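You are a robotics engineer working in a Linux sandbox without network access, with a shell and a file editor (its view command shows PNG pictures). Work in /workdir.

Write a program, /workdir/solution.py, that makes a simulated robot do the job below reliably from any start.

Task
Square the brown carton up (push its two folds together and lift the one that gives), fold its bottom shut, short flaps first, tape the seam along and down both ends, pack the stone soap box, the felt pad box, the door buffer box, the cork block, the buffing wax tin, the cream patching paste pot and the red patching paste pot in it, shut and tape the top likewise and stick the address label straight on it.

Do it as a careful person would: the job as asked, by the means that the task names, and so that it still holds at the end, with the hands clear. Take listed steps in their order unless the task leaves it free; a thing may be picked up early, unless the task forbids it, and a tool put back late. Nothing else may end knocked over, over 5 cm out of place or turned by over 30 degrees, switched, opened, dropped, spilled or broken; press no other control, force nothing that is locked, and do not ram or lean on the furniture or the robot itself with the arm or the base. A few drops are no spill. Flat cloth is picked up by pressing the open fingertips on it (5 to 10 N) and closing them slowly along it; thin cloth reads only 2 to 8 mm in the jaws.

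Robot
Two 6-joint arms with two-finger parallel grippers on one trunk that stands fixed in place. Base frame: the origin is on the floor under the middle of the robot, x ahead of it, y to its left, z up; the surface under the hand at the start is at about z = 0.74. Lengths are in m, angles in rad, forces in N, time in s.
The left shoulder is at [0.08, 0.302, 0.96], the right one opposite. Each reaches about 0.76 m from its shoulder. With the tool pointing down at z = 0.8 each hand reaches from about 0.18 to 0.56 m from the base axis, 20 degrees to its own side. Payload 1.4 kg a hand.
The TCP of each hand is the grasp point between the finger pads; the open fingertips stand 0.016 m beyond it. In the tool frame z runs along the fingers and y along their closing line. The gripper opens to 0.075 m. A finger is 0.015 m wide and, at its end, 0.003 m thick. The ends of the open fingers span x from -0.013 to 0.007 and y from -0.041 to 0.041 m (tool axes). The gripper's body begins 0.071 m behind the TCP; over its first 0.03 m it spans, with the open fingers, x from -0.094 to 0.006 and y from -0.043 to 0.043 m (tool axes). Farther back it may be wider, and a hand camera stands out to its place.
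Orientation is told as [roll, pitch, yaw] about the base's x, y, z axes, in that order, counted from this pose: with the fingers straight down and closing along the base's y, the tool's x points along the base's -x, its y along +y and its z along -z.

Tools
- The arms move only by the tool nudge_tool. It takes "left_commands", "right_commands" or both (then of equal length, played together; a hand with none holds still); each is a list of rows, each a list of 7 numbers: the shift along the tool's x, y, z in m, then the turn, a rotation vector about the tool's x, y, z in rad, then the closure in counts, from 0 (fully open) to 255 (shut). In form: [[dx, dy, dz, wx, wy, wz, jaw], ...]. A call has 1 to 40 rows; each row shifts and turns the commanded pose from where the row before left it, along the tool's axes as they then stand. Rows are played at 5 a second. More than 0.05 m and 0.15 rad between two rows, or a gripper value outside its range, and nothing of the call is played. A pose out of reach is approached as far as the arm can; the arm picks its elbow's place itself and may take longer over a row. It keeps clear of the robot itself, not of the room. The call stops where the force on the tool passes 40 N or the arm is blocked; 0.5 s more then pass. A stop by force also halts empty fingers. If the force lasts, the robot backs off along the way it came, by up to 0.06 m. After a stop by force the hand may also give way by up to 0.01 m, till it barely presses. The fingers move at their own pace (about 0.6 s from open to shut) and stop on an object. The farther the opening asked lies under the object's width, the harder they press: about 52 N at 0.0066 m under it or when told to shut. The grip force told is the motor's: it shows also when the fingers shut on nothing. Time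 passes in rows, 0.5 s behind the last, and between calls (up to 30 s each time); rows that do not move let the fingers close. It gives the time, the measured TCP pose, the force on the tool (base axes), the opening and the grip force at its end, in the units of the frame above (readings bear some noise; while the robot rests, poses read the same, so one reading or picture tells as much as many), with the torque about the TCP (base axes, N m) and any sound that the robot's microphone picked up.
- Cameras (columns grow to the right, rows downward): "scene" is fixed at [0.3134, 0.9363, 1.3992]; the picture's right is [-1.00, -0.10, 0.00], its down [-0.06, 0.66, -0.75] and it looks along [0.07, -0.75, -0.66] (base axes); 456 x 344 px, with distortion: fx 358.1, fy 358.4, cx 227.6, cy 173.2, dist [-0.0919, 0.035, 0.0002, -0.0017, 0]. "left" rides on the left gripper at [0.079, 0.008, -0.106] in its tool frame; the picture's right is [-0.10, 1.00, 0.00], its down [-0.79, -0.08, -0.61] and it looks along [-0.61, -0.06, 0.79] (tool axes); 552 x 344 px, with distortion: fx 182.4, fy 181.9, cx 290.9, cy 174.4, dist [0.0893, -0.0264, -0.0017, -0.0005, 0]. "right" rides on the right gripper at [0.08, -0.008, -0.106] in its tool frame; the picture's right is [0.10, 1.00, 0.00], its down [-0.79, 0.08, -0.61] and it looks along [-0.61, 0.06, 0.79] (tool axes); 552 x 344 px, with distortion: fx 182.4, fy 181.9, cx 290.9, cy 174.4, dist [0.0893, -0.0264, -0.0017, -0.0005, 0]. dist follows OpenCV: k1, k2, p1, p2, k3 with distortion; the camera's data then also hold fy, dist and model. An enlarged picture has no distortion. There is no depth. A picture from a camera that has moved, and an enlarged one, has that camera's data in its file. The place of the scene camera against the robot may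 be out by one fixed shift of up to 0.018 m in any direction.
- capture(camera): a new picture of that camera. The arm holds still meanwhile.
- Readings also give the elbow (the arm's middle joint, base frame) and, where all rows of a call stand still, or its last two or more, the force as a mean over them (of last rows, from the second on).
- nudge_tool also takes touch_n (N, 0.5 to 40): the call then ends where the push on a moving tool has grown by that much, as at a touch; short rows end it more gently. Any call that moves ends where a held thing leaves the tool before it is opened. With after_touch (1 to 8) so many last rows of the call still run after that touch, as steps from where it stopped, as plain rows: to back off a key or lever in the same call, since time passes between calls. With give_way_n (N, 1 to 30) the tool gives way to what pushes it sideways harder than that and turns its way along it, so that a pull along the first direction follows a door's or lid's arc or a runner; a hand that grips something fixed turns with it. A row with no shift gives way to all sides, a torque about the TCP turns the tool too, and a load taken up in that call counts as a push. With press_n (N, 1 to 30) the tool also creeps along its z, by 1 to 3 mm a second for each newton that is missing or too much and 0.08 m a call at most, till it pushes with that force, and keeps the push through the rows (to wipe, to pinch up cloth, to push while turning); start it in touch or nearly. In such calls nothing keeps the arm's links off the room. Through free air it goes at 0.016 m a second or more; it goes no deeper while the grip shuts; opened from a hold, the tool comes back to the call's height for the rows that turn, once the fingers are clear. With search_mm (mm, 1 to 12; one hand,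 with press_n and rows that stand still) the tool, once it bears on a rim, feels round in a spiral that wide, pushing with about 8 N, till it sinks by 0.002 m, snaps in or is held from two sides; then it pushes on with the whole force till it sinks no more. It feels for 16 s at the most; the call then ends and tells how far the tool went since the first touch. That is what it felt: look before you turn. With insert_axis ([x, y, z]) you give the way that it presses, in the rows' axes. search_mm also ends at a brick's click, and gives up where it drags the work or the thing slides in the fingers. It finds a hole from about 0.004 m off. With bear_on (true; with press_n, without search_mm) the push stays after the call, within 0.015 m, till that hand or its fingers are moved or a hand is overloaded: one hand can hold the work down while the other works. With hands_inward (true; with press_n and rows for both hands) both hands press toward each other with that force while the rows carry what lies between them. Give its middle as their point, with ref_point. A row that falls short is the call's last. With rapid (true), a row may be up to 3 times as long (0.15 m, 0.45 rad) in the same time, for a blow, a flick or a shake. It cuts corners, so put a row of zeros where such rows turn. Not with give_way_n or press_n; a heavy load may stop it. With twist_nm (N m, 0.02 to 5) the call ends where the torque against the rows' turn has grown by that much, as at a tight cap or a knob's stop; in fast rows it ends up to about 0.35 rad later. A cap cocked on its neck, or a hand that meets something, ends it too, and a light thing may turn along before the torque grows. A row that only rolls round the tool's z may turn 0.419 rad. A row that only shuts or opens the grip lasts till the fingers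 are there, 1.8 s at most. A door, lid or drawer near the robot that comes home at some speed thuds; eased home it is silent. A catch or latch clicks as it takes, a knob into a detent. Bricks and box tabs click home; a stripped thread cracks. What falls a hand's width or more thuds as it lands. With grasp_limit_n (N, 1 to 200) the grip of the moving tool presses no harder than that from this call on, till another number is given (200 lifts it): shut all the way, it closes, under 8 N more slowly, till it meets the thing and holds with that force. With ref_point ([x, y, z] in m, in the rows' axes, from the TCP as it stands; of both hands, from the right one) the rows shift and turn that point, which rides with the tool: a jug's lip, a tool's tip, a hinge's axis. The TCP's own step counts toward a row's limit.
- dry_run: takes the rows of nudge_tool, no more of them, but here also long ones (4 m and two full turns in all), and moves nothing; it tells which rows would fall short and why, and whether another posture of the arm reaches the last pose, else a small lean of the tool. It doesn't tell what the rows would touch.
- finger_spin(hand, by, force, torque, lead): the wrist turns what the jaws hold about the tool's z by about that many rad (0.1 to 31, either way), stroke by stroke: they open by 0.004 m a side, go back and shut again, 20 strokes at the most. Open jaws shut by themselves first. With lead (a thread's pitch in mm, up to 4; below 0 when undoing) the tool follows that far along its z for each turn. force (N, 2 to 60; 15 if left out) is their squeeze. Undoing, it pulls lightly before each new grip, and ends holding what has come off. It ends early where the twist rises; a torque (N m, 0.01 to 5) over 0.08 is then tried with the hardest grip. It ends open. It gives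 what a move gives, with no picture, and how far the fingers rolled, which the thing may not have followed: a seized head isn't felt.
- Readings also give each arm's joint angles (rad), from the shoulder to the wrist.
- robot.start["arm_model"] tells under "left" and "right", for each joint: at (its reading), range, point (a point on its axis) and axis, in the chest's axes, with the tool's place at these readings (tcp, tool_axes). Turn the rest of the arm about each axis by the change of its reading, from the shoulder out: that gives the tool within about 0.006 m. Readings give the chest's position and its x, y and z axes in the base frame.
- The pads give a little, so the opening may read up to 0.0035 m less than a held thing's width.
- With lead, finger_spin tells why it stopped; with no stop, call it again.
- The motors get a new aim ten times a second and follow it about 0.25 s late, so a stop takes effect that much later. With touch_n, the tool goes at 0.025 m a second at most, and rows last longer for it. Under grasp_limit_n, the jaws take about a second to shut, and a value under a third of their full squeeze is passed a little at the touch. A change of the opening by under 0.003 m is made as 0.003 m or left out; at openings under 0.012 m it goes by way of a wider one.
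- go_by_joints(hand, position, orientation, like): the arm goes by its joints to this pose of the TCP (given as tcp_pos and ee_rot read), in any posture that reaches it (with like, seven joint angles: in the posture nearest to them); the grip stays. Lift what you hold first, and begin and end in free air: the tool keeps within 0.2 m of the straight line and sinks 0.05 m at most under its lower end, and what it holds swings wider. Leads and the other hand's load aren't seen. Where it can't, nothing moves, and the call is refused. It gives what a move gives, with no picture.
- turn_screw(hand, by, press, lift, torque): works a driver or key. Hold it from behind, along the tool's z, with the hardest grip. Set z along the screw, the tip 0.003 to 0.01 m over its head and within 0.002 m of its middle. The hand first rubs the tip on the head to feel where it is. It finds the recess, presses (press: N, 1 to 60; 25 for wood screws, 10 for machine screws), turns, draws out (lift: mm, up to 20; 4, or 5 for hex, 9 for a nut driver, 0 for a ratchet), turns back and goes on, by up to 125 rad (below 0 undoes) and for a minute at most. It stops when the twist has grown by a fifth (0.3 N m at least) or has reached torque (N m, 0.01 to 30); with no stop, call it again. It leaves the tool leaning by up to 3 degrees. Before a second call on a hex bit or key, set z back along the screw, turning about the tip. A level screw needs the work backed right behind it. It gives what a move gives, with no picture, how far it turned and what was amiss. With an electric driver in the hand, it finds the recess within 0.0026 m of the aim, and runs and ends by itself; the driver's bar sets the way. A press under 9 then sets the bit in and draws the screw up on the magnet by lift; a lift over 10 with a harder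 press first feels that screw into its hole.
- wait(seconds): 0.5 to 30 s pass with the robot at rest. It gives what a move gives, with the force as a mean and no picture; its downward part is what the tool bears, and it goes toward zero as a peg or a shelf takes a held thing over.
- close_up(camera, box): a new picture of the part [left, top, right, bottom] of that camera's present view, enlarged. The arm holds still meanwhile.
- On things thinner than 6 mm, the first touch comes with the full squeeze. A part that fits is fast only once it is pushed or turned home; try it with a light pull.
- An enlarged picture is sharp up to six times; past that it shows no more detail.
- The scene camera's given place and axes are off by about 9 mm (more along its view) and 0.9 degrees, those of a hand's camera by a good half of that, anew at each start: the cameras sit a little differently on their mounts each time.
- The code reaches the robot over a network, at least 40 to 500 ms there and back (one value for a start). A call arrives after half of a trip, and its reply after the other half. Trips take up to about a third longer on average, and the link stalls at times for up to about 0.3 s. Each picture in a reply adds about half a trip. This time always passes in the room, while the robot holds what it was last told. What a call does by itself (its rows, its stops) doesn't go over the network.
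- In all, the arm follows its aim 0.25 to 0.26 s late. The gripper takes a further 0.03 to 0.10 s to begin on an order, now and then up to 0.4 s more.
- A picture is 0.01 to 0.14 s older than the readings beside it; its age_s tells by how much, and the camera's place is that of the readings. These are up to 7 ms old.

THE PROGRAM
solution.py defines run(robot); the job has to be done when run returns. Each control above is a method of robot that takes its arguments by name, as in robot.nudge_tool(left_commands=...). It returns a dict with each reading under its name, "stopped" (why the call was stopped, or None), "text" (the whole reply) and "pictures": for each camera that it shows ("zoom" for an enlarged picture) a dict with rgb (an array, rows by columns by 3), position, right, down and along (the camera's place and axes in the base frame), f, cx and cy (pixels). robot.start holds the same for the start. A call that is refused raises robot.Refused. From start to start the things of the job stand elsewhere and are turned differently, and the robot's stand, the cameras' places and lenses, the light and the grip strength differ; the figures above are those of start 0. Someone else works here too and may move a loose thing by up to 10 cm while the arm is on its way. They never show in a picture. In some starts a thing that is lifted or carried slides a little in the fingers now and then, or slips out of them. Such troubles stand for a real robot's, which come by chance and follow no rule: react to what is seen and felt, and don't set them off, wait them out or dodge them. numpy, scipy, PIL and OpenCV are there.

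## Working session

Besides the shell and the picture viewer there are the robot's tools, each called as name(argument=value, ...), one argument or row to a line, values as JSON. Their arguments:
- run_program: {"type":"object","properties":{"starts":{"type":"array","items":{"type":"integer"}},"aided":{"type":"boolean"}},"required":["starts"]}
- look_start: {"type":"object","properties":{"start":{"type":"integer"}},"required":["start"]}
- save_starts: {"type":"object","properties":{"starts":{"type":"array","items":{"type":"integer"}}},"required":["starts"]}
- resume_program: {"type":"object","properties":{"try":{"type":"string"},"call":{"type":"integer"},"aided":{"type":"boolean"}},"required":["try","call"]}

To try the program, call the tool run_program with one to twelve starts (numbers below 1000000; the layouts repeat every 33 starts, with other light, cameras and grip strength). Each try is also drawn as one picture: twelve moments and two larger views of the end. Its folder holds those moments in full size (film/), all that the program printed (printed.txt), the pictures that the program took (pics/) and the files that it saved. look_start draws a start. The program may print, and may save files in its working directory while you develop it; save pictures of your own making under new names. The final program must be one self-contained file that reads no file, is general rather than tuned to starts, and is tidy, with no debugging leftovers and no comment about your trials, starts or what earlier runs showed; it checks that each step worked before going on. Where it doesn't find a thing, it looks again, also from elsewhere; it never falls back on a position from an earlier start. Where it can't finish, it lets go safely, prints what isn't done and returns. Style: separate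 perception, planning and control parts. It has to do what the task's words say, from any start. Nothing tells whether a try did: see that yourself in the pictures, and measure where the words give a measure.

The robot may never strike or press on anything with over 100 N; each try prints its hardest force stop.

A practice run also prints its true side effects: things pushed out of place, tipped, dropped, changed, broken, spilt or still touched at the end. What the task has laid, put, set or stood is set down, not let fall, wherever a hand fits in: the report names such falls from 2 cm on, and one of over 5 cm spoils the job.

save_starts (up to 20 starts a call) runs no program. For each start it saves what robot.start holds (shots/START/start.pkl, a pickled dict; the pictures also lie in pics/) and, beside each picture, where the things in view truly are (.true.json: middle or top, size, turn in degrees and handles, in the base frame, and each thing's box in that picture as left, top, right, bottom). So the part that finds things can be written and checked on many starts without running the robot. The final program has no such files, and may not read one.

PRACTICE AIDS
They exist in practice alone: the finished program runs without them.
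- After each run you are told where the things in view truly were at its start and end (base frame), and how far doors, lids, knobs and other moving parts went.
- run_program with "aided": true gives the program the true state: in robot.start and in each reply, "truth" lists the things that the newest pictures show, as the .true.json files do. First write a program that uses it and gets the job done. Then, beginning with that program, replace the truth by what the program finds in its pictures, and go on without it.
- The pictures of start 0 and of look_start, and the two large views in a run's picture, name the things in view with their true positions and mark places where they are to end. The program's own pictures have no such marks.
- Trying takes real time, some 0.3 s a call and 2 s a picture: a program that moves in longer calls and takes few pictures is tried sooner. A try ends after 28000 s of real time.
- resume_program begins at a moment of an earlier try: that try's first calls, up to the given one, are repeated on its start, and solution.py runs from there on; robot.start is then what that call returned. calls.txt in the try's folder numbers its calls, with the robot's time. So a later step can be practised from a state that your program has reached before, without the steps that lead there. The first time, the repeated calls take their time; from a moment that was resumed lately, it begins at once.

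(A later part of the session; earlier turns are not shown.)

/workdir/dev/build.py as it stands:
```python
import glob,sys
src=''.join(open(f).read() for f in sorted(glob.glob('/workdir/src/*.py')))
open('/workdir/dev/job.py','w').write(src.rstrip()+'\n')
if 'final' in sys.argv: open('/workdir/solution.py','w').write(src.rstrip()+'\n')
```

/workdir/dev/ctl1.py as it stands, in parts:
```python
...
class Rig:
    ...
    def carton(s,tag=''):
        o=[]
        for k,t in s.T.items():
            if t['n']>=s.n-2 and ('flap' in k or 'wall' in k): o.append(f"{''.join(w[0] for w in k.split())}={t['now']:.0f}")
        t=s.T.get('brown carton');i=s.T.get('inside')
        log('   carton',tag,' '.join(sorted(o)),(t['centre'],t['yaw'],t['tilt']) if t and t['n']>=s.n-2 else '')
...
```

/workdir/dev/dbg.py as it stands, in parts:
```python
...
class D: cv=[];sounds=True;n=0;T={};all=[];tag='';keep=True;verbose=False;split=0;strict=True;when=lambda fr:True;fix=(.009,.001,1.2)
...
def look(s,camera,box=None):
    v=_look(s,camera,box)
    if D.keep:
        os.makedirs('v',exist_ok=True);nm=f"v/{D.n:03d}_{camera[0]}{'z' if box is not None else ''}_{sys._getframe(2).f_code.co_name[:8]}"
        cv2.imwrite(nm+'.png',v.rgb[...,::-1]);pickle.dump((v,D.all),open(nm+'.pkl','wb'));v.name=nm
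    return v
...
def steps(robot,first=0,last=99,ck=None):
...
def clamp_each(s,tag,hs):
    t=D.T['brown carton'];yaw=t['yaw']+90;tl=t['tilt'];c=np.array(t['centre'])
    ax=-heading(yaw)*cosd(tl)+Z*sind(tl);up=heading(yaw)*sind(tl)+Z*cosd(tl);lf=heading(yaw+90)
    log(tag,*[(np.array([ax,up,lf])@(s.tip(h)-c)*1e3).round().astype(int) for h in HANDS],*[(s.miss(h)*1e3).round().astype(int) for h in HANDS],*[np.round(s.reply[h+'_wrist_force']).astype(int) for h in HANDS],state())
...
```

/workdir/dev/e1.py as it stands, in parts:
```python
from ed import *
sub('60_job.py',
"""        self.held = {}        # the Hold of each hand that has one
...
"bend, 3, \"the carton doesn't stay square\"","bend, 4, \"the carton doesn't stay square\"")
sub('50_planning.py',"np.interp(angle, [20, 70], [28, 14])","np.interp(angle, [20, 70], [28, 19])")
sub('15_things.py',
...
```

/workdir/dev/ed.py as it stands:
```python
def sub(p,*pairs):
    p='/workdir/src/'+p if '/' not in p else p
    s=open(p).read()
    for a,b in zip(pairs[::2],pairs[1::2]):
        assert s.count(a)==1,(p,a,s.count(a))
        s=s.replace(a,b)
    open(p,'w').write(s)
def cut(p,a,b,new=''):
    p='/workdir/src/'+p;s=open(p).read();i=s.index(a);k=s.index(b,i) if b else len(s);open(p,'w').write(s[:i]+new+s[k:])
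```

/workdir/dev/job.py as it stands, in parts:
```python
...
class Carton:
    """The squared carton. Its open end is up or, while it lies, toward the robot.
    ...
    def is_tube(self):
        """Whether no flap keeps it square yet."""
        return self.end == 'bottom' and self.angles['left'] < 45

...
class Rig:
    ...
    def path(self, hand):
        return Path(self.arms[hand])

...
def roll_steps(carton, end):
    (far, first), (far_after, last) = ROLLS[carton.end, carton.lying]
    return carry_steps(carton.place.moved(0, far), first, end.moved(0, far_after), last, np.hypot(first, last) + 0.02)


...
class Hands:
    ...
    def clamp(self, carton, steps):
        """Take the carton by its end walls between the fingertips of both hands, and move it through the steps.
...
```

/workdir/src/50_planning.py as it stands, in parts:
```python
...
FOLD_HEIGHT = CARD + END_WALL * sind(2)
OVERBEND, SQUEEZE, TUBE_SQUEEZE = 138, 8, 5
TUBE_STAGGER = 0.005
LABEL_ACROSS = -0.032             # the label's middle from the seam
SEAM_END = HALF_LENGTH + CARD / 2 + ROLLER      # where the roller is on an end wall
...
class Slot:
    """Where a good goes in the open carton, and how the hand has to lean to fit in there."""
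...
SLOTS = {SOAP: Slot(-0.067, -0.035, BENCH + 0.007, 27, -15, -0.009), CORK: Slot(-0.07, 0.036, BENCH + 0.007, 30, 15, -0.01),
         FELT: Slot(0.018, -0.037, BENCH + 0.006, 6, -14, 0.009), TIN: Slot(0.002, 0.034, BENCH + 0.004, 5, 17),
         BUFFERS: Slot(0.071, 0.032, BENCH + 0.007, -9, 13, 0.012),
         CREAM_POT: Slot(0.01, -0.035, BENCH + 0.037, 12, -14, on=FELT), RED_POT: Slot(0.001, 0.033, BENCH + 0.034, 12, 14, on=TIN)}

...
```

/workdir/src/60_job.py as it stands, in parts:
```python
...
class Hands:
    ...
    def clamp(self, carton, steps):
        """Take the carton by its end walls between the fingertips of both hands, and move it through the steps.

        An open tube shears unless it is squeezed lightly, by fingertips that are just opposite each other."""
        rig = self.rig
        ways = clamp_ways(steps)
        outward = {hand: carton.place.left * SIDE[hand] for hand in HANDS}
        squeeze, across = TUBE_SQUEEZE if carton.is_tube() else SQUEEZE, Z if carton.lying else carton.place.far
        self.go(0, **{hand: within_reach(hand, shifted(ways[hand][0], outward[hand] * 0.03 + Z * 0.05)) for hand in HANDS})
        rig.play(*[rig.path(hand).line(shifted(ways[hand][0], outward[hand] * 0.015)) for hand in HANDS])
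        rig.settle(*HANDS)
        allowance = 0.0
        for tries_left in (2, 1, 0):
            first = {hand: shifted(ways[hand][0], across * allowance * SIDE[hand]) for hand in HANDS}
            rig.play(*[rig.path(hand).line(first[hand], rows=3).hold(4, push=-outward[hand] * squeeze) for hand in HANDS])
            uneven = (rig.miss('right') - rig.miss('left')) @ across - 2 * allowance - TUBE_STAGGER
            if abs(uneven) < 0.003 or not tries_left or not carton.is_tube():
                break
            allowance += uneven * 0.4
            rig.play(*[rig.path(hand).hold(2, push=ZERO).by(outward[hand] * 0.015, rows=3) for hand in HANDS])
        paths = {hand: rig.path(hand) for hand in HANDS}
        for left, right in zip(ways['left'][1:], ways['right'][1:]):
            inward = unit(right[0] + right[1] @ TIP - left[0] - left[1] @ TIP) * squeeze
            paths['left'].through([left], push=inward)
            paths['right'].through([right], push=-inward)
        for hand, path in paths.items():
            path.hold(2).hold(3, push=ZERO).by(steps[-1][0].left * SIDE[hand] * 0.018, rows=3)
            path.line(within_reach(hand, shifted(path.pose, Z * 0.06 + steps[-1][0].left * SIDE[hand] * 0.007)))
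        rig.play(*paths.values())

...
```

```bash
cd /workdir/dev; cat > /tmp/e.py <<'EOF'
from ed import *
sub('50_planning.py', """OVERBEND, SQUEEZE, TUBE_SQUEEZE = 138, 8, 5
TUBE_STAGGER = 0.005
""", """OVERBEND = 138                    # the end walls' angle that sets their creases square
SQUEEZE, TUBE_SQUEEZE = 8, 7      # how hard the carton is clamped between both hands
TUBE_STAGGER = 0.005              # the right hand clamps a tube that much higher, so as not to shear it back toward flat
""", "TIN: Slot(0.002, 0.034,", "TIN: Slot(0.005, 0.034,", "RED_POT: Slot(0.001, 0.033,", "RED_POT: Slot(0.004, 0.033,")
sub('60_job.py', "if abs(uneven) < 0.003 or not tries_left or not carton.is_tube():", "if abs(uneven) < 0.004 or not tries_left or not carton.is_tube():",
"An open tube shears unless it is squeezed lightly, by fingertips that are just opposite each other.", "An open tube shears unless it is squeezed by fingertips that are about opposite each other.")
EOF
PYTHONPATH=.:$PYTHONPATH python3 /tmp/e.py && python3 build.py; sed -n 120,200p dbg.py; cat > /workdir/solution.py <<'EOF'
import sys; sys.path.insert(0,'/workdir/dev')
from dbg import *
def run(robot):
    steps(robot,2,3,'121_start122/ck_01.pkl')
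EOF
grep CKPT ../runs/121_start122/log.txt ../runs/119_start90/log.txt; for r in ../runs/121_start*; do grep -h "inside\|ston(" $r/log.txt | tail -1; done
```

```text
    "rigid shift from truth to the robot's frame, from the goods as found"
    a,b=[],[]
    for g in GOODS[:5]:
        if g.name in D.T: a.append(D.T[g.name]['centre']);b.append(j.places[g].centre)
    if 'red tape gun' in D.T: a.append(t_gun().centre);b.append(j.places['gun'].centre)
    if len(a)<3: return
    a,b=np.array(a)[:,:2],np.array(b)[:,:2];ca,cb=a.mean(0),b.mean(0);H=(a-ca).T@(b-cb);th=np.arctan2(H[0,1]-H[1,0],H[0,0]+H[1,1])
    R=about_z(th)[:2,:2];sh=cb-R@ca;D.fix=(*sh,np.degrees(th));D.T={}
    log('fix',np.round(D.fix,4),'res',(np.linalg.norm(a@R.T+sh-b,axis=1)*1e3).round())
def wrapm(cls,name,before=None,after=None):
    f=getattr(cls,name)
    def w(s,*a,**k):
        if before: before(s,*a,**k)
        r=f(s,*a,**k)
        if after: after(s,r,*a,**k)
        return r
    w.__name__=name;setattr(cls,name,w)
def t_carton(c):
    try:
        t=D.T['brown carton']
        if t['n']<D.n-1: return '?'
        if c.lying: p=Place(t['centre'],c.place.yaw+wrap(t['yaw']+90-c.place.yaw,180));q=p.centre-c.place.centre
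        else:
            a=c.place.yaw+wrap(t['yaw']+90-c.place.yaw,180);q=np.array(t['centre'])-c.place.centre;s=np.sign(q@c.place.far);p=Place(t['centre'],a);q=q-s*.0765*p.far
        return 'err(%.0f,%.0f,%.1f)'%(q@c.place.left*1e3,q@c.place.far*1e3,p.yaw-c.place.yaw)
    except Exception as e: return repr(e)
_fc=job.fit_carton
def fc(carton,sights,*a):
    c,f=_fc(carton,sights,*a);D.fits.append(f'{f.score:.2f}/e{f.edges:.2f}/v{f.in_view:.2f}')
    if D.keep and hasattr(sights[0].view,'name'): pickle.dump((carton,a,c,[x.view.name for x in sights],[x.bench_tone for x in sights],D.T,D.fix),open(f'v/fit_{D.n:03d}_{len(D.fits)}.pk','wb'))
    return c,f
D.fits=[];job.fit_carton=fc
def after_see(j,r,*a,**k):
    c=j.carton
    log(f"#{D.n} t={j.rig.reply['clock']:.0f} see<{sys._getframe(2).f_code.co_name}",c.end,'lying'*c.lying,fmt(c.place),' '.join(f'{k[0]}{v:.0f}' for k,v in c.angles.items() if v),*D.fits,t_carton(c),state());D.fits=[]
wrapm(Job,'see_carton',None,after_see)
_fit=job.fit;_fn=job.fit_near
def report(f):
    fr=sys._getframe(2);n=fr.f_code.co_name;L=fr.f_locals
    if n=='still_there': log(f"#{D.n} still {str(L['thing'])[:9]} {f.score:.2f}/v{f.in_view:.2f}",fmt(f.place),'d%.0f,%.0f z%.0f'%(norm(f.place.centre-L['old'].centre)*1e3,f.place.yaw-L['old'].yaw,f.rise*1e3))
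    if n in('in_slot','label_lies'): log(f"#{D.n} {n} {f.score:.2f}/v{f.in_view:.2f}",'d%.0f,%.0f'%(norm(f.place.centre-L['place'].centre)*1e3,f.place.yaw-L['place'].yaw))
    if n=='take_label': log(f"#{D.n} feeder {f.score:.2f} tilt",L['tilt'],'skew',L['skew'])
    return f
job.fit=lambda *a:report(_fit(*a));job.fit_near=lambda *a:report(_fn(*a))
_tc=job.tape_cover
def tc(c,s,side):
    r=_tc(c,s,side);D.cv.append(round(r,2))
    if side==-1: log(f'#{D.n} cover',D.cv);D.cv=[]
    if D.keep: pickle.dump((c,[s.view.name],[s.bench_tone]),open(f'v/cover_{D.n:03d}_{s.view.camera[0]}.pk','wb'))
    return r
job.tape_cover=tc
wrapm(Job,'search',lambda j,t:log(f'#{D.n} SEARCH',t),lambda j,r,t:log(f'#{D.n}  found',r,fmt(j.places[t]) if t in j.places else 'gone'))
wrapm(Hands,'back_off',lambda h:log(f'#{D.n} back_off'))
wrapm(Hands,'push_folds',None,lambda h,r,f:log(f'#{D.n} push_folds',round(h.fold_rise,4),bool(r),*D.pf,state()))
wrapm(Hands,'lift_good',None,lambda h,r,g,*p:log(f'#{D.n} lift',g.good.name[:9],r,'w%.0f'%(h.rig.width('left')*1e3),'turn%d p%d r%d a%d s%d'%(g.turn,g.pitch,g.roll,g.askew,g.shift*1e3)))
wrapm(Hands,'grip_gun',None,lambda h,r,*a:log(f'#{D.n} lift gun',r,'w%.0f'%(h.rig.width('right')*1e3)))
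STEPS='survey make_room square_up stand_up fold_shut tape turn_over pack fold_shut tape put_gun_back stick_label'.split()
def steps(robot,first=0,last=99,ck=None):
    "run steps first..last of the job with a checkpoint after each"
    if ck: j=restore(robot,ck)
    else: D.fix=(0,0,0);note(robot.start);j=Job(robot)
    for i,nm in list(enumerate(STEPS))[first:last+1]:
        keep=D.keep;D.keep=keep and i>0
        try: j.carry_out(getattr(j,nm))
        except Exception as e:
            log('FAILED',i,nm,repr(e),''.join(traceback.format_tb(e.__traceback__)[-3:])[-500:] if not isinstance(e,Trouble) else '',*D.fits);D.fits=[];j.rig.look('scene');j.let_go();return j
        D.keep=keep
        if i==0: align(j);log(*[str(t)[:5]+fmt(p) for t,p in j.places.items()],'bench',fmt(j.bench))
        if nm=='pack': log(t_inside(j.carton.place))
        ckpt(j,f'{i:02d}')
    if last>=11: j.let_go()
    return j
def clamp_each(s,tag,hs):
    t=D.T['brown carton'];yaw=t['yaw']+90;tl=t['tilt'];c=np.array(t['centre'])
    ax=-heading(yaw)*cosd(tl)+Z*sind(tl);up=heading(yaw)*sind(tl)+Z*cosd(tl);lf=heading(yaw+90)
    log(tag,*[(np.array([ax,up,lf])@(s.tip(h)-c)*1e3).round().astype(int) for h in HANDS],*[(s.miss(h)*1e3).round().astype(int) for h in HANDS],*[np.round(s.reply[h+'_wrist_force']).astype(int) for h in HANDS],state())
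def remap(j):
    by={g.name:g for g in GOODS}
    for d in(j.places,j.hands.blocks):
        for k in list(d):
            if isinstance(k,Good): d[by[k.name]]=d.pop(k)
../runs/121_start122/log.txt:CKPT 00 call 50 t 61.1
../runs/121_start122/log.txt:CKPT 01 call 102 t 188.8
../runs/119_start90/log.txt:CKPT 00 call 52 t 57.0
../runs/119_start90/log.txt:CKPT 01 call 93 t 157.8
ston(-62,-35,7 y-6 t0) felt(16,-41,6 y-1 t4) door(70,33,8 y-2 t0) cork(-65,39,7 y12 t0) buff(3,39,4 y42 t0) patc(12,-39,38 y36 t4) patc(2,34,34 y58 t0)
ston(-66,-35,7 y-5 t0) felt(14,-39,6 y-1 t4) door(69,32,8 y-2 t0) cork(-64,39,7 y11 t0) buff(1,35,4 y-82 t0) patc(3,-41,37 y28 t4) patc(5,39,34 y66 t0)
ston(-66,-40,7 y-8 t0) felt(17,-40,6 y-1 t5) door(81,32,8 y-2 t0) cork(-60,36,7 y9 t0) buff(4,34,4 y-82 t0) patc(9,-39,37 y78 t5) patc(-1,32,34 y-61 t0)
ston(-65,-36,7 y-7 t0) felt(15,-42,6 y-1 t4) door(80,31,8 y11 t0) cork(-23,35,26 y3 t90) buff(20,40,6 y-7 t5) patc(10,-39,37 y80 t4) patc(22,35,39 y-80 t85)
ston(-60,-36,7 y-8 t0) felt(14,-39,6 y-2 t4) door(77,33,8 y3 t0) cork(-64,38,7 y10 t0) buff(-0,36,4 y54 t0) patc(7,-40,37 y-33 t4) patc(-3,39,34 y73 t0)
ston(-67,-30,7 y-3 t0) felt(13,-37,6 y-1 t4) door(69,34,8 y-2 t0) cork(-68,43,7 y12 t0) buff(-5,39,4 y37 t0) patc(7,-37,37 y-89 t4) patc(-0,40,34 y86 t0)
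ston(-64,-35,7 y-3 t0) felt(12,-41,6 y-0 t4) door(72,28,8 y-0 t0) cork(-68,39,7 y13 t0) buff(-1,34,4 y6 t0) patc(8,-40,37 y42 t4) patc(0,40,34 y85 t0)
ston(-66,-34,7 y-6 t0) felt(15,-38,6 y-1 t5) door(70,35,8 y-2 t0) cork(-62,42,7 y11 t0) buff(3,39,4 y59 t0) patc(10,-40,38 y52 t5) patc(2,36,34 y8 t0)
ston(-65,-33,7 y-6 t0) felt(16,-40,6 y-3 t5) door(69,34,8 y-2 t0) cork(-68,43,7 y10 t0) buff(0,39,4 y29 t0) patc(7,-39,37 y82 t5) patc(3,41,34 y39 t0)
ston(-64,-37,7 y-4 t0) felt(15,-41,6 y-1 t4) door(71,30,8 y-2 t0) cork(-67,37,7 y12 t0) buff(3,35,4 y1 t0) patc(12,-41,38 y-89 t4) patc(2,33,34 y72 t0)
```

```bash
cd /workdir/dev; sed -i 's/TIN: Slot(0.005, 0.034,/TIN: Slot(0.006, 0.034,/; s/RED_POT: Slot(0.004, 0.033,/RED_POT: Slot(0.005, 0.033,/' ../src/50_planning.py; python3 build.py
```

```text
(no output)
```

resume_program(
  try="121_start122",
  call=102,
  aided=true,
)

```text
start 122: the program ran to its end; ended at 439 s after 85 calls; force stops 1, the hardest at 40 N; side effects: none; picture: runs/124_start122/film.png
truly, at the start (base frame, m): stone soap box middle [0.344, 0.462, 0.754], turned -29.0 degrees; brown carton inside top [0.44, 0.155, 0.818], turned -90.0 degrees; felt pad box middle [0.49, 0.51, 0.756], turned 140.0 degrees; door buffer box middle [0.671, 0.221, 0.752], turned 13.0 degrees; cork block middle [0.662, 0.002, 0.753], turned 145.0 degrees; buffing wax tin middle [0.456, 0.381, 0.755], turned -111.0 degrees; patching paste pot middle [0.62, 0.431, 0.76], turned -41.0 degrees; patching paste pot middle [0.502, 0.306, 0.76], turned 99.0 degrees; address label middle [0.56, -0.365, 0.815], turned -90.0 degrees; brown carton back bottom flap middle [0.396, 0.005, 0.751], turned to 0.0 degrees (shut 90.0, open 0.0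); brown carton left bottom flap middle [0.4, 0.19, 0.748], turned to 0.0 degrees (shut 90.0, open 0.0); brown carton front bottom flap middle [0.396, 0.155, 0.742], turned to 0.0 degrees (shut 90.0, open 0.0); brown carton back wall middle [0.485, 0.005, 0.751], turned to 178.0 degrees (shut 90.0, open 0.0); brown carton left wall middle [0.485, 0.19, 0.748], turned to 2.0 degrees (shut 90.0, open 0.0); brown carton back top flap middle [0.574, 0.005, 0.751], turned to 0.0 degrees (shut 90.0, open 0.0); brown carton left top flap middle [0.57, 0.19, 0.748], turned to 0.0 degrees (shut 90.0, open 0.0)
truly, at the end (base frame, m): brown carton middle [0.337, -0.017, 0.866], turned -76.0 degrees; stone soap box middle [0.344, 0.462, 0.754], turned -29.0 degrees; brown carton inside top [0.412, 0.002, 0.911], turned -76.0 degrees; felt pad box middle [0.49, 0.51, 0.756], turned 140.0 degrees; door buffer box middle [0.374, 0.36, 0.752], turned 10.0 degrees; cork block middle [0.556, 0.384, 0.753], turned 99.0 degrees; buffing wax tin middle [0.456, 0.381, 0.755], turned -111.0 degrees; patching paste pot middle [0.62, 0.431, 0.76], turned -41.0 degrees; patching paste pot middle [0.502, 0.306, 0.76], turned 99.0 degrees; address label middle [0.56, -0.365, 0.815], turned -90.0 degrees; brown carton left bottom flap middle [0.385, 0.106, 0.951], turned to -1.2 degrees (shut 90.0, open 0.0); brown carton right bottom flap middle [0.44, -0.11, 0.951], turned to 1.2 degrees (shut 90.0, open 0.0); brown carton front bottom flap middle [0.338, -0.017, 0.955], turned to 0.8 degrees (shut 90.0, open 0.0); brown carton left wall middle [0.385, 0.106, 0.866], turned to 86.4 degrees (shut 90.0, open 0.0); brown carton right wall middle [0.44, -0.111, 0.866], turned to 86.4 degrees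 (shut 90.0, open 0.0); brown carton left top flap middle [0.386, 0.105, 0.782], turned to 1.3 degrees (shut 90.0, open 0.0)
truly, parts that move: brown carton back bottom flap turns from 90 (shut) to 0 (open) degrees: 0 at the start, -1 to 0 on the way, -0.7 at the end; brown carton left bottom flap turns from 90 (shut) to 0 (open) degrees: 0 at the start, -1.3 to 0 on the way, -1.2 at the end; brown carton front bottom flap turns from 90 (shut) to 0 (open) degrees: 0 at the start, 0 to 1.2 on the way, 0.8 at the end; brown carton back wall turns from 90 (shut) to 0 (open) degrees: 178 at the start, 45 to 178 on the way, 87.5 at the end; brown carton left wall turns from 90 (shut) to 0 (open) degrees: 2 at the start, 2 to 135 on the way, 86.4 at the end; brown carton back top flap turns from 90 (shut) to 0 (open) degrees: 0 at the start, 0 to 0.1 on the way, 0.1 at the end; brown carton left top flap turns from 90 (shut) to 0 (open) degrees: 0 at the start, 0 to 1.4 on the way, 1.3 at the end; brown carton front top flap turns from 90 (shut) to 0 (open) degrees: 0 at the start, 0 to 1.2 on the way, 1 at the end
```

```bash
cd /workdir; cat runs/124_*/log.txt | cut -c1-220; cat src/20_control.py
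```

```text
#105 still flat 1.08/v0.81 (483,77,0.7) d3,0 z0
#110 still flat 1.12/v0.84 (463,-1,0.0) d14,0 z0
#117 push_folds 0.0 True z-2.7 [ 1  0 -1] s350 [ 7 12 11] s318 W=51.6 |[466, 86, 743] y-90 t1
#125 t=251 see<raise_walls bottom lying (462,75,1.6) s2 0.76/e0.62/v0.91 err(-6,2,0.8) |[464, 70, 742] y-88 t0
CKPT 02 call 125 t 251.0
#130 squeeze 5.1 
#135 t=276 see<turn bottom lying (439,61,2.4) s-12 0.35/e0.23/v0.82 0.74/e0.56/v0.86 err(11,2,-0.1) W=78.8 |[440, 72, 742] y-88 t0
  STOP #136 take_folds:1975 stopped in row 20 (left hand): the force on the tool passed its limit at 40 N (the readings are from after the stop); the commanded pose is now the me
#136 t=286     L[437,186,755] e[0,0,0] F[-1,-1,0] w0 W=79.0 |[441,65,742] y-88 t0
#136 back_off
#141 t=292 see<bend bottom lying (440,53,2.7) s-10 0.74/e0.56/v0.89 err(12,1,-0.3) W=79.0 |[441, 65, 742] y-88 t0
#154 t=338 see<bend bottom lying (436,68,1.7)  0.76/e0.58/v0.91 err(-10,1,-0.4) |[437, 58, 742] y-89 t0
#158 squeeze 4.4 
#163 t=362 see<turn bottom lying (445,32,22.8) s-16 0.32/e0.24/v0.87 0.77/e0.57/v0.87 err(12,1,0.5) W=74.9 |[441, 44, 742] y-67 t0
#175 t=409 see<bend bottom lying (441,41,19.8) s2 0.73/e0.57/v0.91 err(-8,1,0.6) |[446, 34, 742] y-70 t0
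#180 squeeze -4.6 
#182 squeeze 4.3 W=86.4 
#187 t=438 see<turn bottom  (413,-0,14.5) s-2 0.68/e0.58/v0.87 0.25/e0.20/v0.82 err(1,-0,-0.1) W=86.4 |[339, -18, 866] y-76 t90
CKPT 03 call 187 t 438.1
# ======================================================================================================================
# Control
# ======================================================================================================================

FRICTION_LAG = rad([0.25, 0.15, 0.3, 0.7, 0.55, 0.55])      # how far each motor trails its aim,
LOAD_LAG = rad([0.05, 0.08, 0.1, 0.1, 0.1, 0.1])            # and how much more for each N m that it bears
MOTOR_STIFFNESS = np.array([80, 80, 80, 10, 10, 10.0])      # N m / rad
LEAST_BEND = rad(33)                                        # aimed straighter at the elbow, the arm strains and misreads
FULL_GRIP = 200


class Trouble(Exception):
    """A step that didn't work and couldn't be put right."""


class Stopped(Trouble):
    """A move that was cut short."""


class Dropped(Stopped):
    """The held thing has left the hand."""

    def __init__(self, hand):
        super().__init__(f'what the {hand} hand held has left it')
        self.hand = hand


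class View:
    """One picture with its camera's lens and place."""

    def __init__(self, picture, camera):
        self.camera = camera
        self.rgb = np.ascontiguousarray(picture['rgb'])
        self.position = np.array(picture['position'], float)
        u, _, v = np.linalg.svd(np.array([picture['right'], picture['down'], picture['along']], float).T)
        self.axes = u @ v
        self.lens = np.array([[picture['f'], 0, picture['cx']], [0, picture.get('fy', picture['f']), picture['cy']],
                              [0, 0, 1.0]])
        self.distortion = np.array(picture.get('dist', np.zeros(5)), float)
        self.joints = self.loads = self.opening = self.tool = self.other_arm = None

    def pixels(self, local):
        depth = np.maximum(local[..., 2], 1e-4)
        x, y = local[..., 0] / depth, local[..., 1] / depth
        r2 = np.minimum(x * x + y * y, 3.6)
        k1, k2, p1, p2, k3 = self.distortion
        gain = 1 + r2 * (k1 + r2 * (k2 + r2 * k3))
        u = x * gain + 2 * p1 * x * y + p2 * (r2 + 2 * x * x)
        v = y * gain + p1 * (r2 + 2 * y * y) + 2 * p2 * x * y
        return np.stack([self.lens[0, 0] * u + self.lens[0, 2], self.lens[1, 1] * v + self.lens[1, 2]], -1)

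    def project(self, points):
        return self.pixels((np.asarray(points, float) - self.position) @ self.axes)

    def local_rays(self, pixels):
        pixels = np.asarray(pixels, float).reshape(-1, 1, 2)
        flat = cv2.undistortPointsIter(pixels, self.lens, self.distortion, None, None, (3, 30, 1e-8)).reshape(-1, 2)
        return np.column_stack([flat, np.ones(len(flat))])

    def on_level(self, pixels, z):
        rays = self.local_rays(pixels) @ self.axes.T
        return self.position + rays * ((z - self.position[2]) / rays[:, 2])[:, None]

    def sample(self, points, image=None, smooth=cv2.INTER_LINEAR):
        """The picture (or an image of its size) at a 2-D array of points of the room; zero outside the view."""
        pixels = self.project(points).astype(np.float32)
        pixels[(points - self.position) @ self.axes[:, 2] < 0.01] = -10
        return cv2.remap(self.rgb if image is None else image, pixels[..., 0], pixels[..., 1], smooth)


class Arm:
    """One arm: how its readings differ from the truth, and what it was last told."""

    def __init__(self, hand, start):
        self.hand = hand
        self.offset = np.zeros(6)
        self.give = rad([0.0, 0.02, 0.17, 0.08, 0.0, 0.12])
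        self.play = np.zeros(6)
        self.aim = self.read_pose(start)
        camera = View(start['pictures'][hand], hand)
        self.mount = self.aim[1].T @ (camera.position - self.aim[0]), self.aim[1].T @ camera.axes
        self.goal = self.aim
        self.lag, self.trim = np.zeros(6), np.zeros(6)
        self.opening = OPEN
        self.push, self.push_point = ZERO, TIP
        self.carried = []

    def read_pose(self, reply):
        axes = Rotation.from_euler('xyz', reply[self.hand + '_ee_rot']).as_matrix() @ DOWN
        return np.array(reply[self.hand + '_tcp_pos'], float), axes

    def read_joints(self, reply):
        return (solve_arm(self.hand, self.read_pose(reply))[0] + np.delete(reply[self.hand + '_joint angles'], 2)) / 2

    def loads(self):
        return [(self.push, self.push_point)] + self.carried

    def bending(self, q, loads):
        """True joint angles less the read ones, the moment on each joint, and the loads' share of the motors' torque."""
        weight, exerted = joint_torques(self.hand, q, loads)
        moment = weight - exerted
        return self.offset + self.give * moment + self.play * np.tanh(moment / 0.05), moment, exerted

    def true_pose(self, q, loads):
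        return chain(self.hand, q + self.bending(q, loads)[0])[2]

    def place_camera(self, view):
        view.tool = position, axes = self.true_pose(view.joints, view.loads)
        view.position, view.axes = position + axes @ self.mount[0], axes @ self.mount[1]

    def row_to(self, pose, opening, push):
        """The nudge_tool row that brings the tool to a true pose, allowing for sag, friction and the loads."""
        self.opening, self.push = opening, push
        q = solve_arm(self.hand, pose)[0]
        self.lag = np.clip(self.lag + (q - solve_arm(self.hand, self.goal)[0]) / 0.003, -1, 1)
        bending, moment, exerted = self.bending(q, self.loads())
        aim = q - bending + self.lag * (FRICTION_LAG + LOAD_LAG * np.abs(moment)) + self.trim + exerted / MOTOR_STIFFNESS
        aim += max(0, LEAST_BEND - aim[2]) * np.array([0, -0.5, 1, -0.5, 0, 0])
        position, axes = chain(self.hand, np.clip(aim, LIMITS[:, 0] + 0.015, LIMITS[:, 1] - 0.015))[2]
        shift, turn = self.aim[1].T @ (position - self.aim[0]), rotvec(self.aim[1].T @ axes)
        part = min(1.0, 0.0495 / (norm(shift) + 1e-9), 0.149 / (norm(turn) + 1e-9))
        shift, turn = shift * part, turn * part
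        self.aim = self.aim[0] + self.aim[1] @ shift, self.aim[1] @ turned(turn)
        self.goal = pose
        return [*map(float, shift), *map(float, turn), int(np.clip(round(255 * (1 - opening / OPEN)), 0, 255))]


def swing_poses(hand, start, goal, step, turn):
    """Through free air: the TCP goes straight while the wrist turns the way that its joints allow."""
    first, last = solve_arm(hand, start)[0], solve_arm(hand, goal)[0]

    def at(part):
        by_joints = chain(hand, first + (last - first) * part)[2]
        straight = start[0] + (goal[0] - start[0]) * part
        for blend in (1.0, 0.66, 0.33):
            found = by_joints[0] + (straight - by_joints[0]) * blend, by_joints[1]
            if reach_margin(hand, found) > 0.04:
                return found
        return by_joints

    marks = [start] + [at(part) for part in np.linspace(0, 1, 13)[1:-1]] + [goal]
    cost = np.cumsum([0] + [max(norm(b[0] - a[0]) / step, angle_between(a[1], b[1]) / turn, 1e-6)
                            for a, b in zip(marks, marks[1:])])
    rows = int(np.ceil(cost[-1]))
    places = np.interp(np.arange(1, rows + 1) / rows * cost[-1], cost, np.arange(len(marks)))
    lower = np.minimum(places.astype(int), len(marks) - 2)
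    return [between(marks[i], marks[i + 1], place - i) for i, place in zip(lower, places)]


class Path:
    """A way for one hand, row by row; each row is (pose, opening, push)."""

    def __init__(self, arm):
        self.hand = arm.hand
        self.pose, self.opening, self.push = arm.goal, arm.opening, arm.push
        self.rows = []

    def row(self, i):
        return self.rows[min(i, len(self.rows) - 1)]

    def through(self, poses, opening=None, push=None):
        """Rows at these poses, over which the push changes evenly; a new opening is asked for at once."""
        first = self.push
        self.opening = self.opening if opening is None else opening
        self.push = first if push is None else np.asarray(push, float)
        for i, pose in enumerate(poses):
            self.rows.append((pose, self.opening, first + (self.push - first) * (i + 1) / len(poses)))
        self.pose = poses[-1]
        return self

    def line(self, pose, step=0.03, turn=0.11, rows=1, **changes):
        pose = np.asarray(pose[0], float), pose[1]
        rows = max(rows, int(np.ceil(norm(pose[0] - self.pose[0]) / step)),
                   int(np.ceil(angle_between(pose[1], self.pose[1]) / turn)))
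        return self.through([between(self.pose, pose, (i + 1) / rows) for i in range(rows)], **changes)

    def by(self, shift, **options):
        return self.line(shifted(self.pose, shift), **options)

    def hold(self, rows=1, **changes):
        return self.through([self.pose] * rows, **changes)

    def swing(self, pose, step=0.04, **changes):
        return self.through(swing_poses(self.hand, self.pose, (np.asarray(pose[0], float), pose[1]), step, 0.135), **changes)


class Rig:
    """The robot, spoken to in true poses."""

    def __init__(self, robot):
        self.robot = robot
        self.reply = robot.start
        self.arms = {hand: Arm(hand, robot.start) for hand in HANDS}
        self.lenses = {camera: View(picture, camera) for camera, picture in robot.start['pictures'].items()}

    def call(self, tool, **arguments):
        reply = getattr(self.robot, tool)(**arguments)
        if 'left_tcp_pos' in reply:
            self.reply = reply
        return reply

    def pose(self, hand):
        arm = self.arms[hand]
        return arm.true_pose(arm.read_joints(self.reply), arm.loads())

    def tip(self, hand):
        position, axes = self.pose(hand)
        return position + axes @ TIP

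    def miss(self, hand):
        """Where the fingertips are, less where they are meant to be."""
        goal = self.arms[hand].goal
        return self.tip(hand) - goal[0] - goal[1] @ TIP

    def width(self, hand):
        return self.reply[hand + '_gripper_width']

    def path(self, hand):
        return Path(self.arms[hand])

    def play(self, *paths, **options):
        """Play the paths together. Raises Stopped where they are cut short."""
        rows = np.arange(max(len(path.rows) for path in paths) + 1)
        while len(rows):
            batch = np.array_split(rows, np.ceil(len(rows) / 40))[0]
            commands = {path.hand + '_commands': [self.arms[path.hand].row_to(*path.row(i)) for i in batch] for path in paths}
            reply = self.call('nudge_tool', **commands, **options)
            reason = reply['stopped'] or next((f'out of reach: {text}' for key, text in reply.items() if 'out of reach' in key), '')
            halt = re.search(r'row (\d+)', reply['stopped'] or '')
            batch = batch[:max(1, int(halt[1]))] if halt else batch
            for path in paths if reason else ():
                self.start_afresh(path.hand, path.row(batch[-1])[1])
            for hand, arm in self.arms.items():
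                if self.width(hand) < 0.012 and (arm.carried or f'({hand} hand): the held thing left' in reason):
                    raise Dropped(hand)
            if reason and 'the held thing left' not in reason:       # that alarm also comes when a thing shifts in the jaws
                raise Stopped(reason)
            rows = rows[len(batch):]

    def start_afresh(self, hand, opening):
        """After a call that was cut short, the robot's aim is where the hand stands."""
        arm = self.arms[hand]
        arm.aim, arm.opening, arm.push = arm.read_pose(self.reply), opening, ZERO
        arm.lag, arm.trim = np.zeros(6), np.zeros(6)
        arm.goal = self.pose(hand)

    def settle(self, *hands, tolerance=0.002, tries=2):
        """In free air: correct what is left between the pose asked for and the pose read."""
        for _ in range(tries):
            off = [hand for hand in hands if norm(self.miss(hand)) > tolerance]
            if not off:
                return
            for hand in off:
                arm = self.arms[hand]
                error = solve_arm(hand, arm.goal)[0] - solve_arm(hand, self.pose(hand))[0]
                large = np.abs(error) > 0.002
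                arm.trim = np.clip(arm.trim + 0.8 * error * (large & (np.sign(error) * arm.lag > 0.9)), -0.02, 0.02)
                arm.lag = np.where(large, np.sign(error), arm.lag)
            try:
                self.play(*[self.path(hand).hold() for hand in off])
            except Stopped as stop:
                if 'blocked' not in str(stop):          # a correction that the arm can't make is left out
                    raise

    def wait(self, seconds):
        self.call('wait', seconds=seconds)

    def look(self, camera, box=None):
        """A new picture, or an enlarged part [left, top, right, bottom] of the camera's view."""
        if box is None:
            view = View(self.call('capture', camera=camera)['pictures'][camera], camera)
        else:
            view = View(self.call('close_up', camera=camera, box=[int(v) for v in box])['pictures']['zoom'], camera)
        return self.placed(view) if camera in HANDS else view

    def placed(self, view):
        """A hand camera's view, given the place that this camera truly has now."""
        hand, other = view.camera, HANDS[view.camera == 'left']
        arm = self.arms[hand]
        view.joints, view.loads, view.opening = arm.read_joints(self.reply), arm.loads(), self.width(hand)
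        view.other_arm = arm_balls(other, self.pose(other), hand_hull(self.width(other)))
        arm.place_camera(view)
        return view
```

```bash
cd /workdir; for r in runs/1[01][0-9]_* runs/12[0-4]_* runs/09[0-9]_*; do [ -f $r/log.txt ] || continue; o=$(awk '/CKPT 02/{f=1;next} /CKPT 03|FAILED/{f=0} f' $r/log.txt | grep -E "squeeze|see<turn" | sed -E 's/^#[0-9]+ //; s/t=[0-9]+ see<turn bottom lying.* (s-?[0-9]+) .*/FAIL(\1)/; s/t=[0-9]+ see<turn bottom lying.*/FAIL/; s/t=[0-9]+ see<turn bottom  \([^)]*\) (s-?[0-9]+)?.*/OK(\1)/; s/squeeze //; s/ W=.*//' | tr '\n' ' '); [ -n "$o" ] && echo "$(basename $r) $o"; done
```

```text
102_start75 OK(s2) 
102_start76 OK(s10) 
102_start78 OK(s6) 
111_start79 FAIL OK(s-18) 
111_start80 OK(s2) 
111_start81 OK(s2) 
111_start83 OK(s4) 
115_start85 5.6  2.8  OK(s2) 
115_start86 2.9  -0.7  OK() 
115_start87 6.7  -0.3  OK() 
119_start107 1.1  OK(s4) 
119_start109 5.2  -1.0  OK() 
119_start111 2.7  2.1  -0.2  OK() 
119_start91 4.5  1.0  OK() 
119_start94 6.1  0.8  FAIL(s-16) -3.3  0.6  OK(s2) 
119_start96 3.1  2.5  0.2  OK() 
119_start97 2.8  OK(s4) 
121_start100 2.0  OK() 
121_start101 2.7  -1.6  OK() 
121_start102 3.5  1.8  OK() 
121_start103 4.3  -0.1  OK() 
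121_start104 1.1  OK(s4) 
121_start105 2.9  OK() 
121_start106 2.4  -0.3  OK(s2) 
121_start108 5.1  4.2  -5.9  OK(s-14) 
121_start112 2.0  OK(s2) 
121_start123 1.1  OK(s4) 
121_start127 7.3  -0.6  OK() 
124_start122 5.1  FAIL(s-12) 4.4  FAIL(s-16) -4.6  4.3 OK(s-2) 
092_start66 OK(s4) 
092_start67 OK(s4) 
092_start68 OK(s4) 
092_start69 OK(s4) 
099_start70 OK() 
099_start71 OK(s2) 
099_start72 OK(s4) 
```

View /workdir/runs/124_start122/film.png

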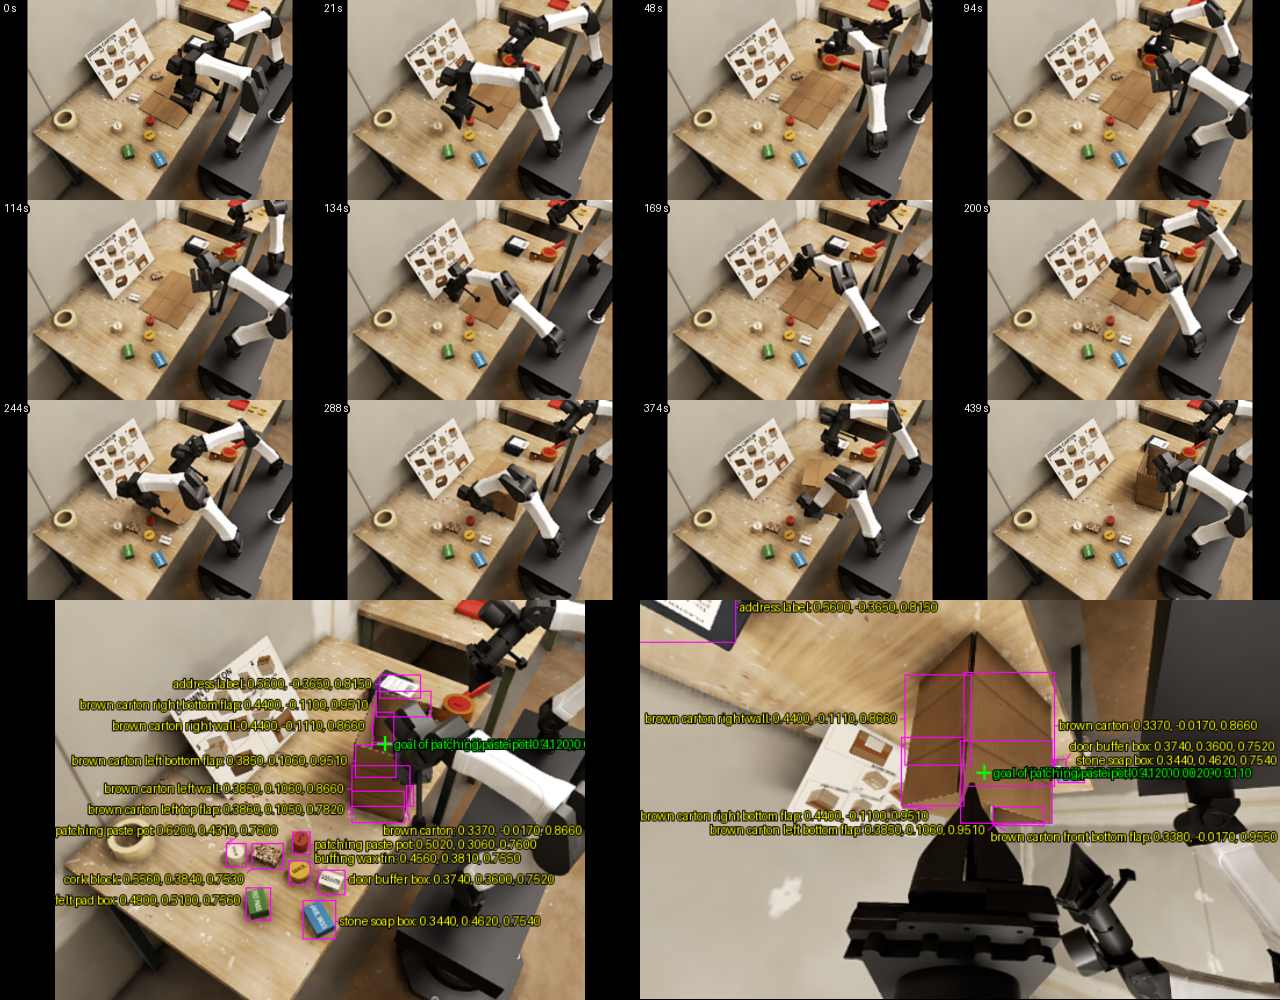

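```bash
cd /workdir; cat > solution.py <<'EOF'
import sys; sys.path.insert(0,'/workdir/dev')
from dbg import *
def run(robot):
    j=steps(robot,2,2,'121_start122/ck_01.pkl')
    D.verbose=['clamp'];D.split=4
    def each(s,tag,hs):
        s.look('scene');clamp_each(s,tag,hs)
    D.each=each;D.keep=True
    after=Carton(j.stations.fold,'bottom',False)
    j.hands.clamp(j.carton,roll_steps(j.carton,after.place))
EOF
```

```text
(no output)
```

resume_program(
  try="121_start122",
  call=102,
  aided=true,
)

```text
start 122: the program ran to its end; ended at 286 s after 51 calls; force stops 0; side effects: none; picture: runs/125_start122/film.png
truly, at the start (base frame, m): stone soap box middle [0.344, 0.462, 0.754], turned -29.0 degrees; brown carton inside top [0.44, 0.155, 0.818], turned -90.0 degrees; felt pad box middle [0.49, 0.51, 0.756], turned 140.0 degrees; door buffer box middle [0.671, 0.221, 0.752], turned 13.0 degrees; cork block middle [0.662, 0.002, 0.753], turned 145.0 degrees; buffing wax tin middle [0.456, 0.381, 0.755], turned -111.0 degrees; patching paste pot middle [0.62, 0.431, 0.76], turned -41.0 degrees; patching paste pot middle [0.502, 0.306, 0.76], turned 99.0 degrees; address label middle [0.56, -0.365, 0.815], turned -90.0 degrees; brown carton back bottom flap middle [0.396, 0.005, 0.751], turned to 0.0 degrees (shut 90.0, open 0.0); brown carton left bottom flap middle [0.4, 0.19, 0.748], turned to 0.0 degrees (shut 90.0, open 0.0); brown carton front bottom flap middle [0.396, 0.155, 0.742], turned to 0.0 degrees (shut 90.0, open 0.0); brown carton back wall middle [0.485, 0.005, 0.751], turned to 178.0 degrees (shut 90.0, open 0.0); brown carton left wall middle [0.485, 0.19, 0.748], turned to 2.0 degrees (shut 90.0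, open 0.0); brown carton back top flap middle [0.574, 0.005, 0.751], turned to 0.0 degrees (shut 90.0, open 0.0); brown carton left top flap middle [0.57, 0.19, 0.748], turned to 0.0 degrees (shut 90.0, open 0.0)
truly, at the end (base frame, m): brown carton middle [0.451, 0.046, 0.742], turned -68.0 degrees; stone soap box middle [0.344, 0.462, 0.754], turned -29.0 degrees; brown carton inside top [0.409, 0.029, 0.818], turned -68.0 degrees; felt pad box middle [0.49, 0.51, 0.756], turned 140.0 degrees; door buffer box middle [0.374, 0.36, 0.752], turned 10.0 degrees; cork block middle [0.556, 0.384, 0.753], turned 99.0 degrees; buffing wax tin middle [0.456, 0.381, 0.755], turned -111.0 degrees; patching paste pot middle [0.62, 0.431, 0.76], turned -41.0 degrees; patching paste pot middle [0.502, 0.306, 0.76], turned 99.0 degrees; address label middle [0.56, -0.365, 0.815], turned -90.0 degrees; brown carton back bottom flap middle [0.383, -0.023, 0.89], turned to 0.0 degrees (shut 90.0, open 0.0); brown carton left wall middle [0.416, 0.132, 0.817], turned to 75.2 degrees (shut 90.0, open 0.0); brown carton right bottom flap middle [0.421, -0.106, 0.816], turned to 1.0 degrees (shut 90.0, open 0.0); brown carton left bottom flap middle [0.337, 0.1, 0.817], turned to 0.0 degrees (shut 90.0, open 0.0); brown carton back wall middle [0.465, 0.011, 0.891], turned to 104.8 degrees (shut 90.0, open 0.0); brown carton right wall middle [0.5, -0.075, 0.816], turned to 75.2 degrees (shut 90.0, open 0.0)
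truly, parts that move: brown carton back bottom flap turns from 90 (shut) to 0 (open) degrees: 0 at the start, 0 to 0 on the way, 0 at the end; brown carton left bottom flap turns from 90 (shut) to 0 (open) degrees: 0 at the start, 0 to 0 on the way, 0 at the end; brown carton front bottom flap turns from 90 (shut) to 0 (open) degrees: 0 at the start, 0 to 0.1 on the way, 0.1 at the end; brown carton back wall turns from 90 (shut) to 0 (open) degrees: 178 at the start, 45 to 178 on the way, 104.8 at the end; brown carton left wall turns from 90 (shut) to 0 (open) degrees: 2 at the start, 2 to 135 on the way, 75.2 at the end; brown carton back top flap turns from 90 (shut) to 0 (open) degrees: 0 at the start, 0 to 0 on the way, 0 at the end; brown carton left top flap turns from 90 (shut) to 0 (open) degrees: 0 at the start, 0 to 0 on the way, -0 at the end; brown carton right bottom flap turns from 90 (shut) to 0 (open) degrees: -0 at the start, -0 to 1 on the way, 1 at the end
```

```bash
cd /workdir; cat runs/125_*/log.txt | cut -c1-220; ls runs/125_*/v
```

```text
#105 still flat 1.08/v0.81 (483,77,0.6) d3,0 z0
#110 still flat 1.12/v0.85 (464,3,-0.6) d19,-1 z0
#116 push_folds 0.0 True z-2.8 [ 1  0 -2] s351 [ 9 10 10] s319 W=50.8 |[469, 90, 743] y-91 t1
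#124 t=250 see<raise_walls bottom lying (467,82,-0.9) s4 0.76/e0.61/v0.91 err(-3,2,0.3) |[469, 79, 742] y-91 t0
CKPT 02 call 124 t 250.1
#125 t=256 clamp L[433,239,873] e[0,1,-3] F[1,-1,2] w0 R[429,-73,879] e[1,0,2] F[-5,-2,-1] w0 |[469,79,742] y-91 t0
#126 t=257 clamp L[432,224,823] e[-1,1,-4] F[1,1,2] w0 R[426,-59,825] e[-2,-1,-1] F[1,0,3] w0 |[469,79,742] y-91 t0
#127 t=258 clamp L[433,224,822] e[0,1,-4] F[3,2,-1] w0 R[428,-58,826] e[0,0,0] F[-4,-2,1] w0 |[469,79,742] y-91 t0
#128 t=260 clamp L[431,224,824] e[-2,0,-3] F[6,1,-2] w0 |[469,79,742] y-91 t0
#129 squeeze 8.5 
#129 t=262 clamp L[429,201,824] e[-4,-8,-2] F[6,6,-2] w0 R[427,-36,833] e[-2,8,6] F[-6,-7,1] w0 |[470,79,742] y-90 t0
 .4 [ 38  78 118] [  37   81 -103] [-4 -8 -3] [-2  8  0] [ 0  5 -4] [-2 -7 -5] W=93.5 |[459, 75, 760] y-91 t7
 .8 [70 86 73] [  71   91 -124] [ -4 -19   4] [ 2 20 10] [ 0  3 -4] [ 0 -3 -4] W=57.3 |[471, 109, 777] y-90 t19
 .12 [63 98 72] [  74  100 -119] [ -7 -22   3] [-1 24  9] [ 0  2 -3] [ 0 -1 -4] W=55.9 |[453, 109, 797] y-87 t23
 .16 [ 47 110  68] [  69  103 -121] [ -7 -22   4] [-1 24 10] [ 1  1 -4] [ 1 -2 -5] W=55.1 |[422, 109, 826] y-83 t31
 .20 [ 51 107  66] [  67  102 -123] [ -3 -23   8] [-6 23 12] [7 3 1] [-8 -3 -3] W=54.7 |[412, 78, 831] y-80 t33
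 .24 [ 52 111  62] [  66  101 -126] [  2 -23  11] [-11  22  10] [4 1 0] [-8 -1 -3] W=55.5 |[400, 38, 830] y-74 t33
 .28 [ 51 112  61] [  65  101 -128] [  5 -23  11] [-12  21   9] [6 0 2] [-8 -3 -4] W=55.4 |[398, 28, 830] y-73 t33
 .32 [ 56 110  59] [  65   99 -130] [  5 -23  16] [-11  22  11] [0 2 3] [ 1 -2  2] W=55.0 |[414, 35, 814] y-74 t27
 .36 [ 60 106  61] [  70   97 -128] [  5 -23  16] [-11  22  11] [0 2 3] [ 0 -1  2] W=55.3 |[430, 38, 801] y-74 t22
 .40 [ 29 167  80] [  65  167 -144] [ 4 -6  3] [-2  3  4] [0 0 2] [-3  0  2] W=75.2 |[452, 46, 742] y-68 t0
 .44 [ 25 184 106] [  66  188 -165] [ 2 -1  0] [0 2 4] [ 1 -3 -3] [ 0  1 -3] W=75.2 |[452, 46, 742] y-68 t0
 .48 [ 25 225 111] [  67  224 -169] [ 2 -1  1] [-1  3  0] [-1 -1 -2] [-2  1 -3] W=75.2 |[452, 46, 742] y-68 t0
104_l_still_th.pkl
104_l_still_th.png
105_r_still_th.pkl
105_r_still_th.png
109_l_still_th.pkl
109_l_still_th.png
110_r_still_th.pkl
110_r_still_th.png
123_lz_see_cart.pkl
123_lz_see_cart.png
124_rz_see_cart.pkl
124_rz_see_cart.png
131_s_play.pkl
131_s_play.png
133_s_play.pkl
133_s_play.png
135_s_play.pkl
135_s_play.png
137_s_play.pkl
137_s_play.png
139_s_play.pkl
139_s_play.png
141_s_play.pkl
141_s_play.png
143_s_play.pkl
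143_s_play.png
145_s_play.pkl
145_s_play.png
147_s_play.pkl
147_s_play.png
149_s_play.pkl
149_s_play.png
151_s_play.pkl
151_s_play.png
153_s_play.pkl
153_s_play.png
fit_124_1.pk
```

```bash
cd /workdir; python3 - <<'EOF'
import cv2,numpy as np
ims=[cv2.imread(f'runs/125_start122/v/{n}_s_play.png')[70:270,150:400] for n in (131,133,135,139)]
ims=[cv2.resize(i,None,fx=2.6,fy=2.6,interpolation=cv2.INTER_CUBIC) for i in ims]
cv2.imwrite('tmp/m.png',np.vstack([np.hstack(ims[:2]),np.hstack(ims[2:])]))
EOF
cat runs/123_*/log.txt | cut -c1-200 | grep -A14 squeeze | head -40; cat runs/122_*/log.txt | cut -c1-200 | grep -A8 squeeze | head -60
```

```text
#153 squeeze 3.3 
 .8 W91 t 23
 .16 W91 t 107
 .24 W91 t 107
 .32 W92 t 103
 .40 W90 t 90
 .48 W90 t 90
#153 squeeze 3.3 
#155 squeeze 3.1 
#157 squeeze 8.2 
 .6 W92 t 15
 .12 W88 t 0
 .18 W88 t 0
 .24 W88 t 0
 .30 W88 t 0
 .36 W88 t 0
 .42 W88 t 0
 .48 W88 t 0
--
#181 squeeze -3.9 
#183 squeeze 12.3 
 .6 W94 t 14
 .12 W64 t 13
 .18 W64 t 25
 .24 W64 t 26
 .30 W64 t 16
 .36 W76 t 0
 .42 W76 t 0
#200 t=328 see<turn bottom lying (449,22,10.3) s-16 0.31/e0.25/v0.79 0.71/e0.59/v0.88 err(19,3,-0.3) W=75.7 |[449, 40, 742] y-80 t0
--
#218 squeeze -1.0 
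#220 squeeze 6.1 
#222 squeeze 12.3 
 .6 W95 t 15
 .12 W96 t 39
 .18 W97 t 83
 .24 W97 t 90
 .30 W98 t 90
 .36 W98 t 90
 .42 W98 t 90
#239 t=409 see<turn bottom  (419,-2,9.2) s10 0.83/e0.58/v0.83 0.36/e0.23/v0.90 err(-10,3,-0.2) W=97.7 |[348, -23, 866] y-81 t90
```

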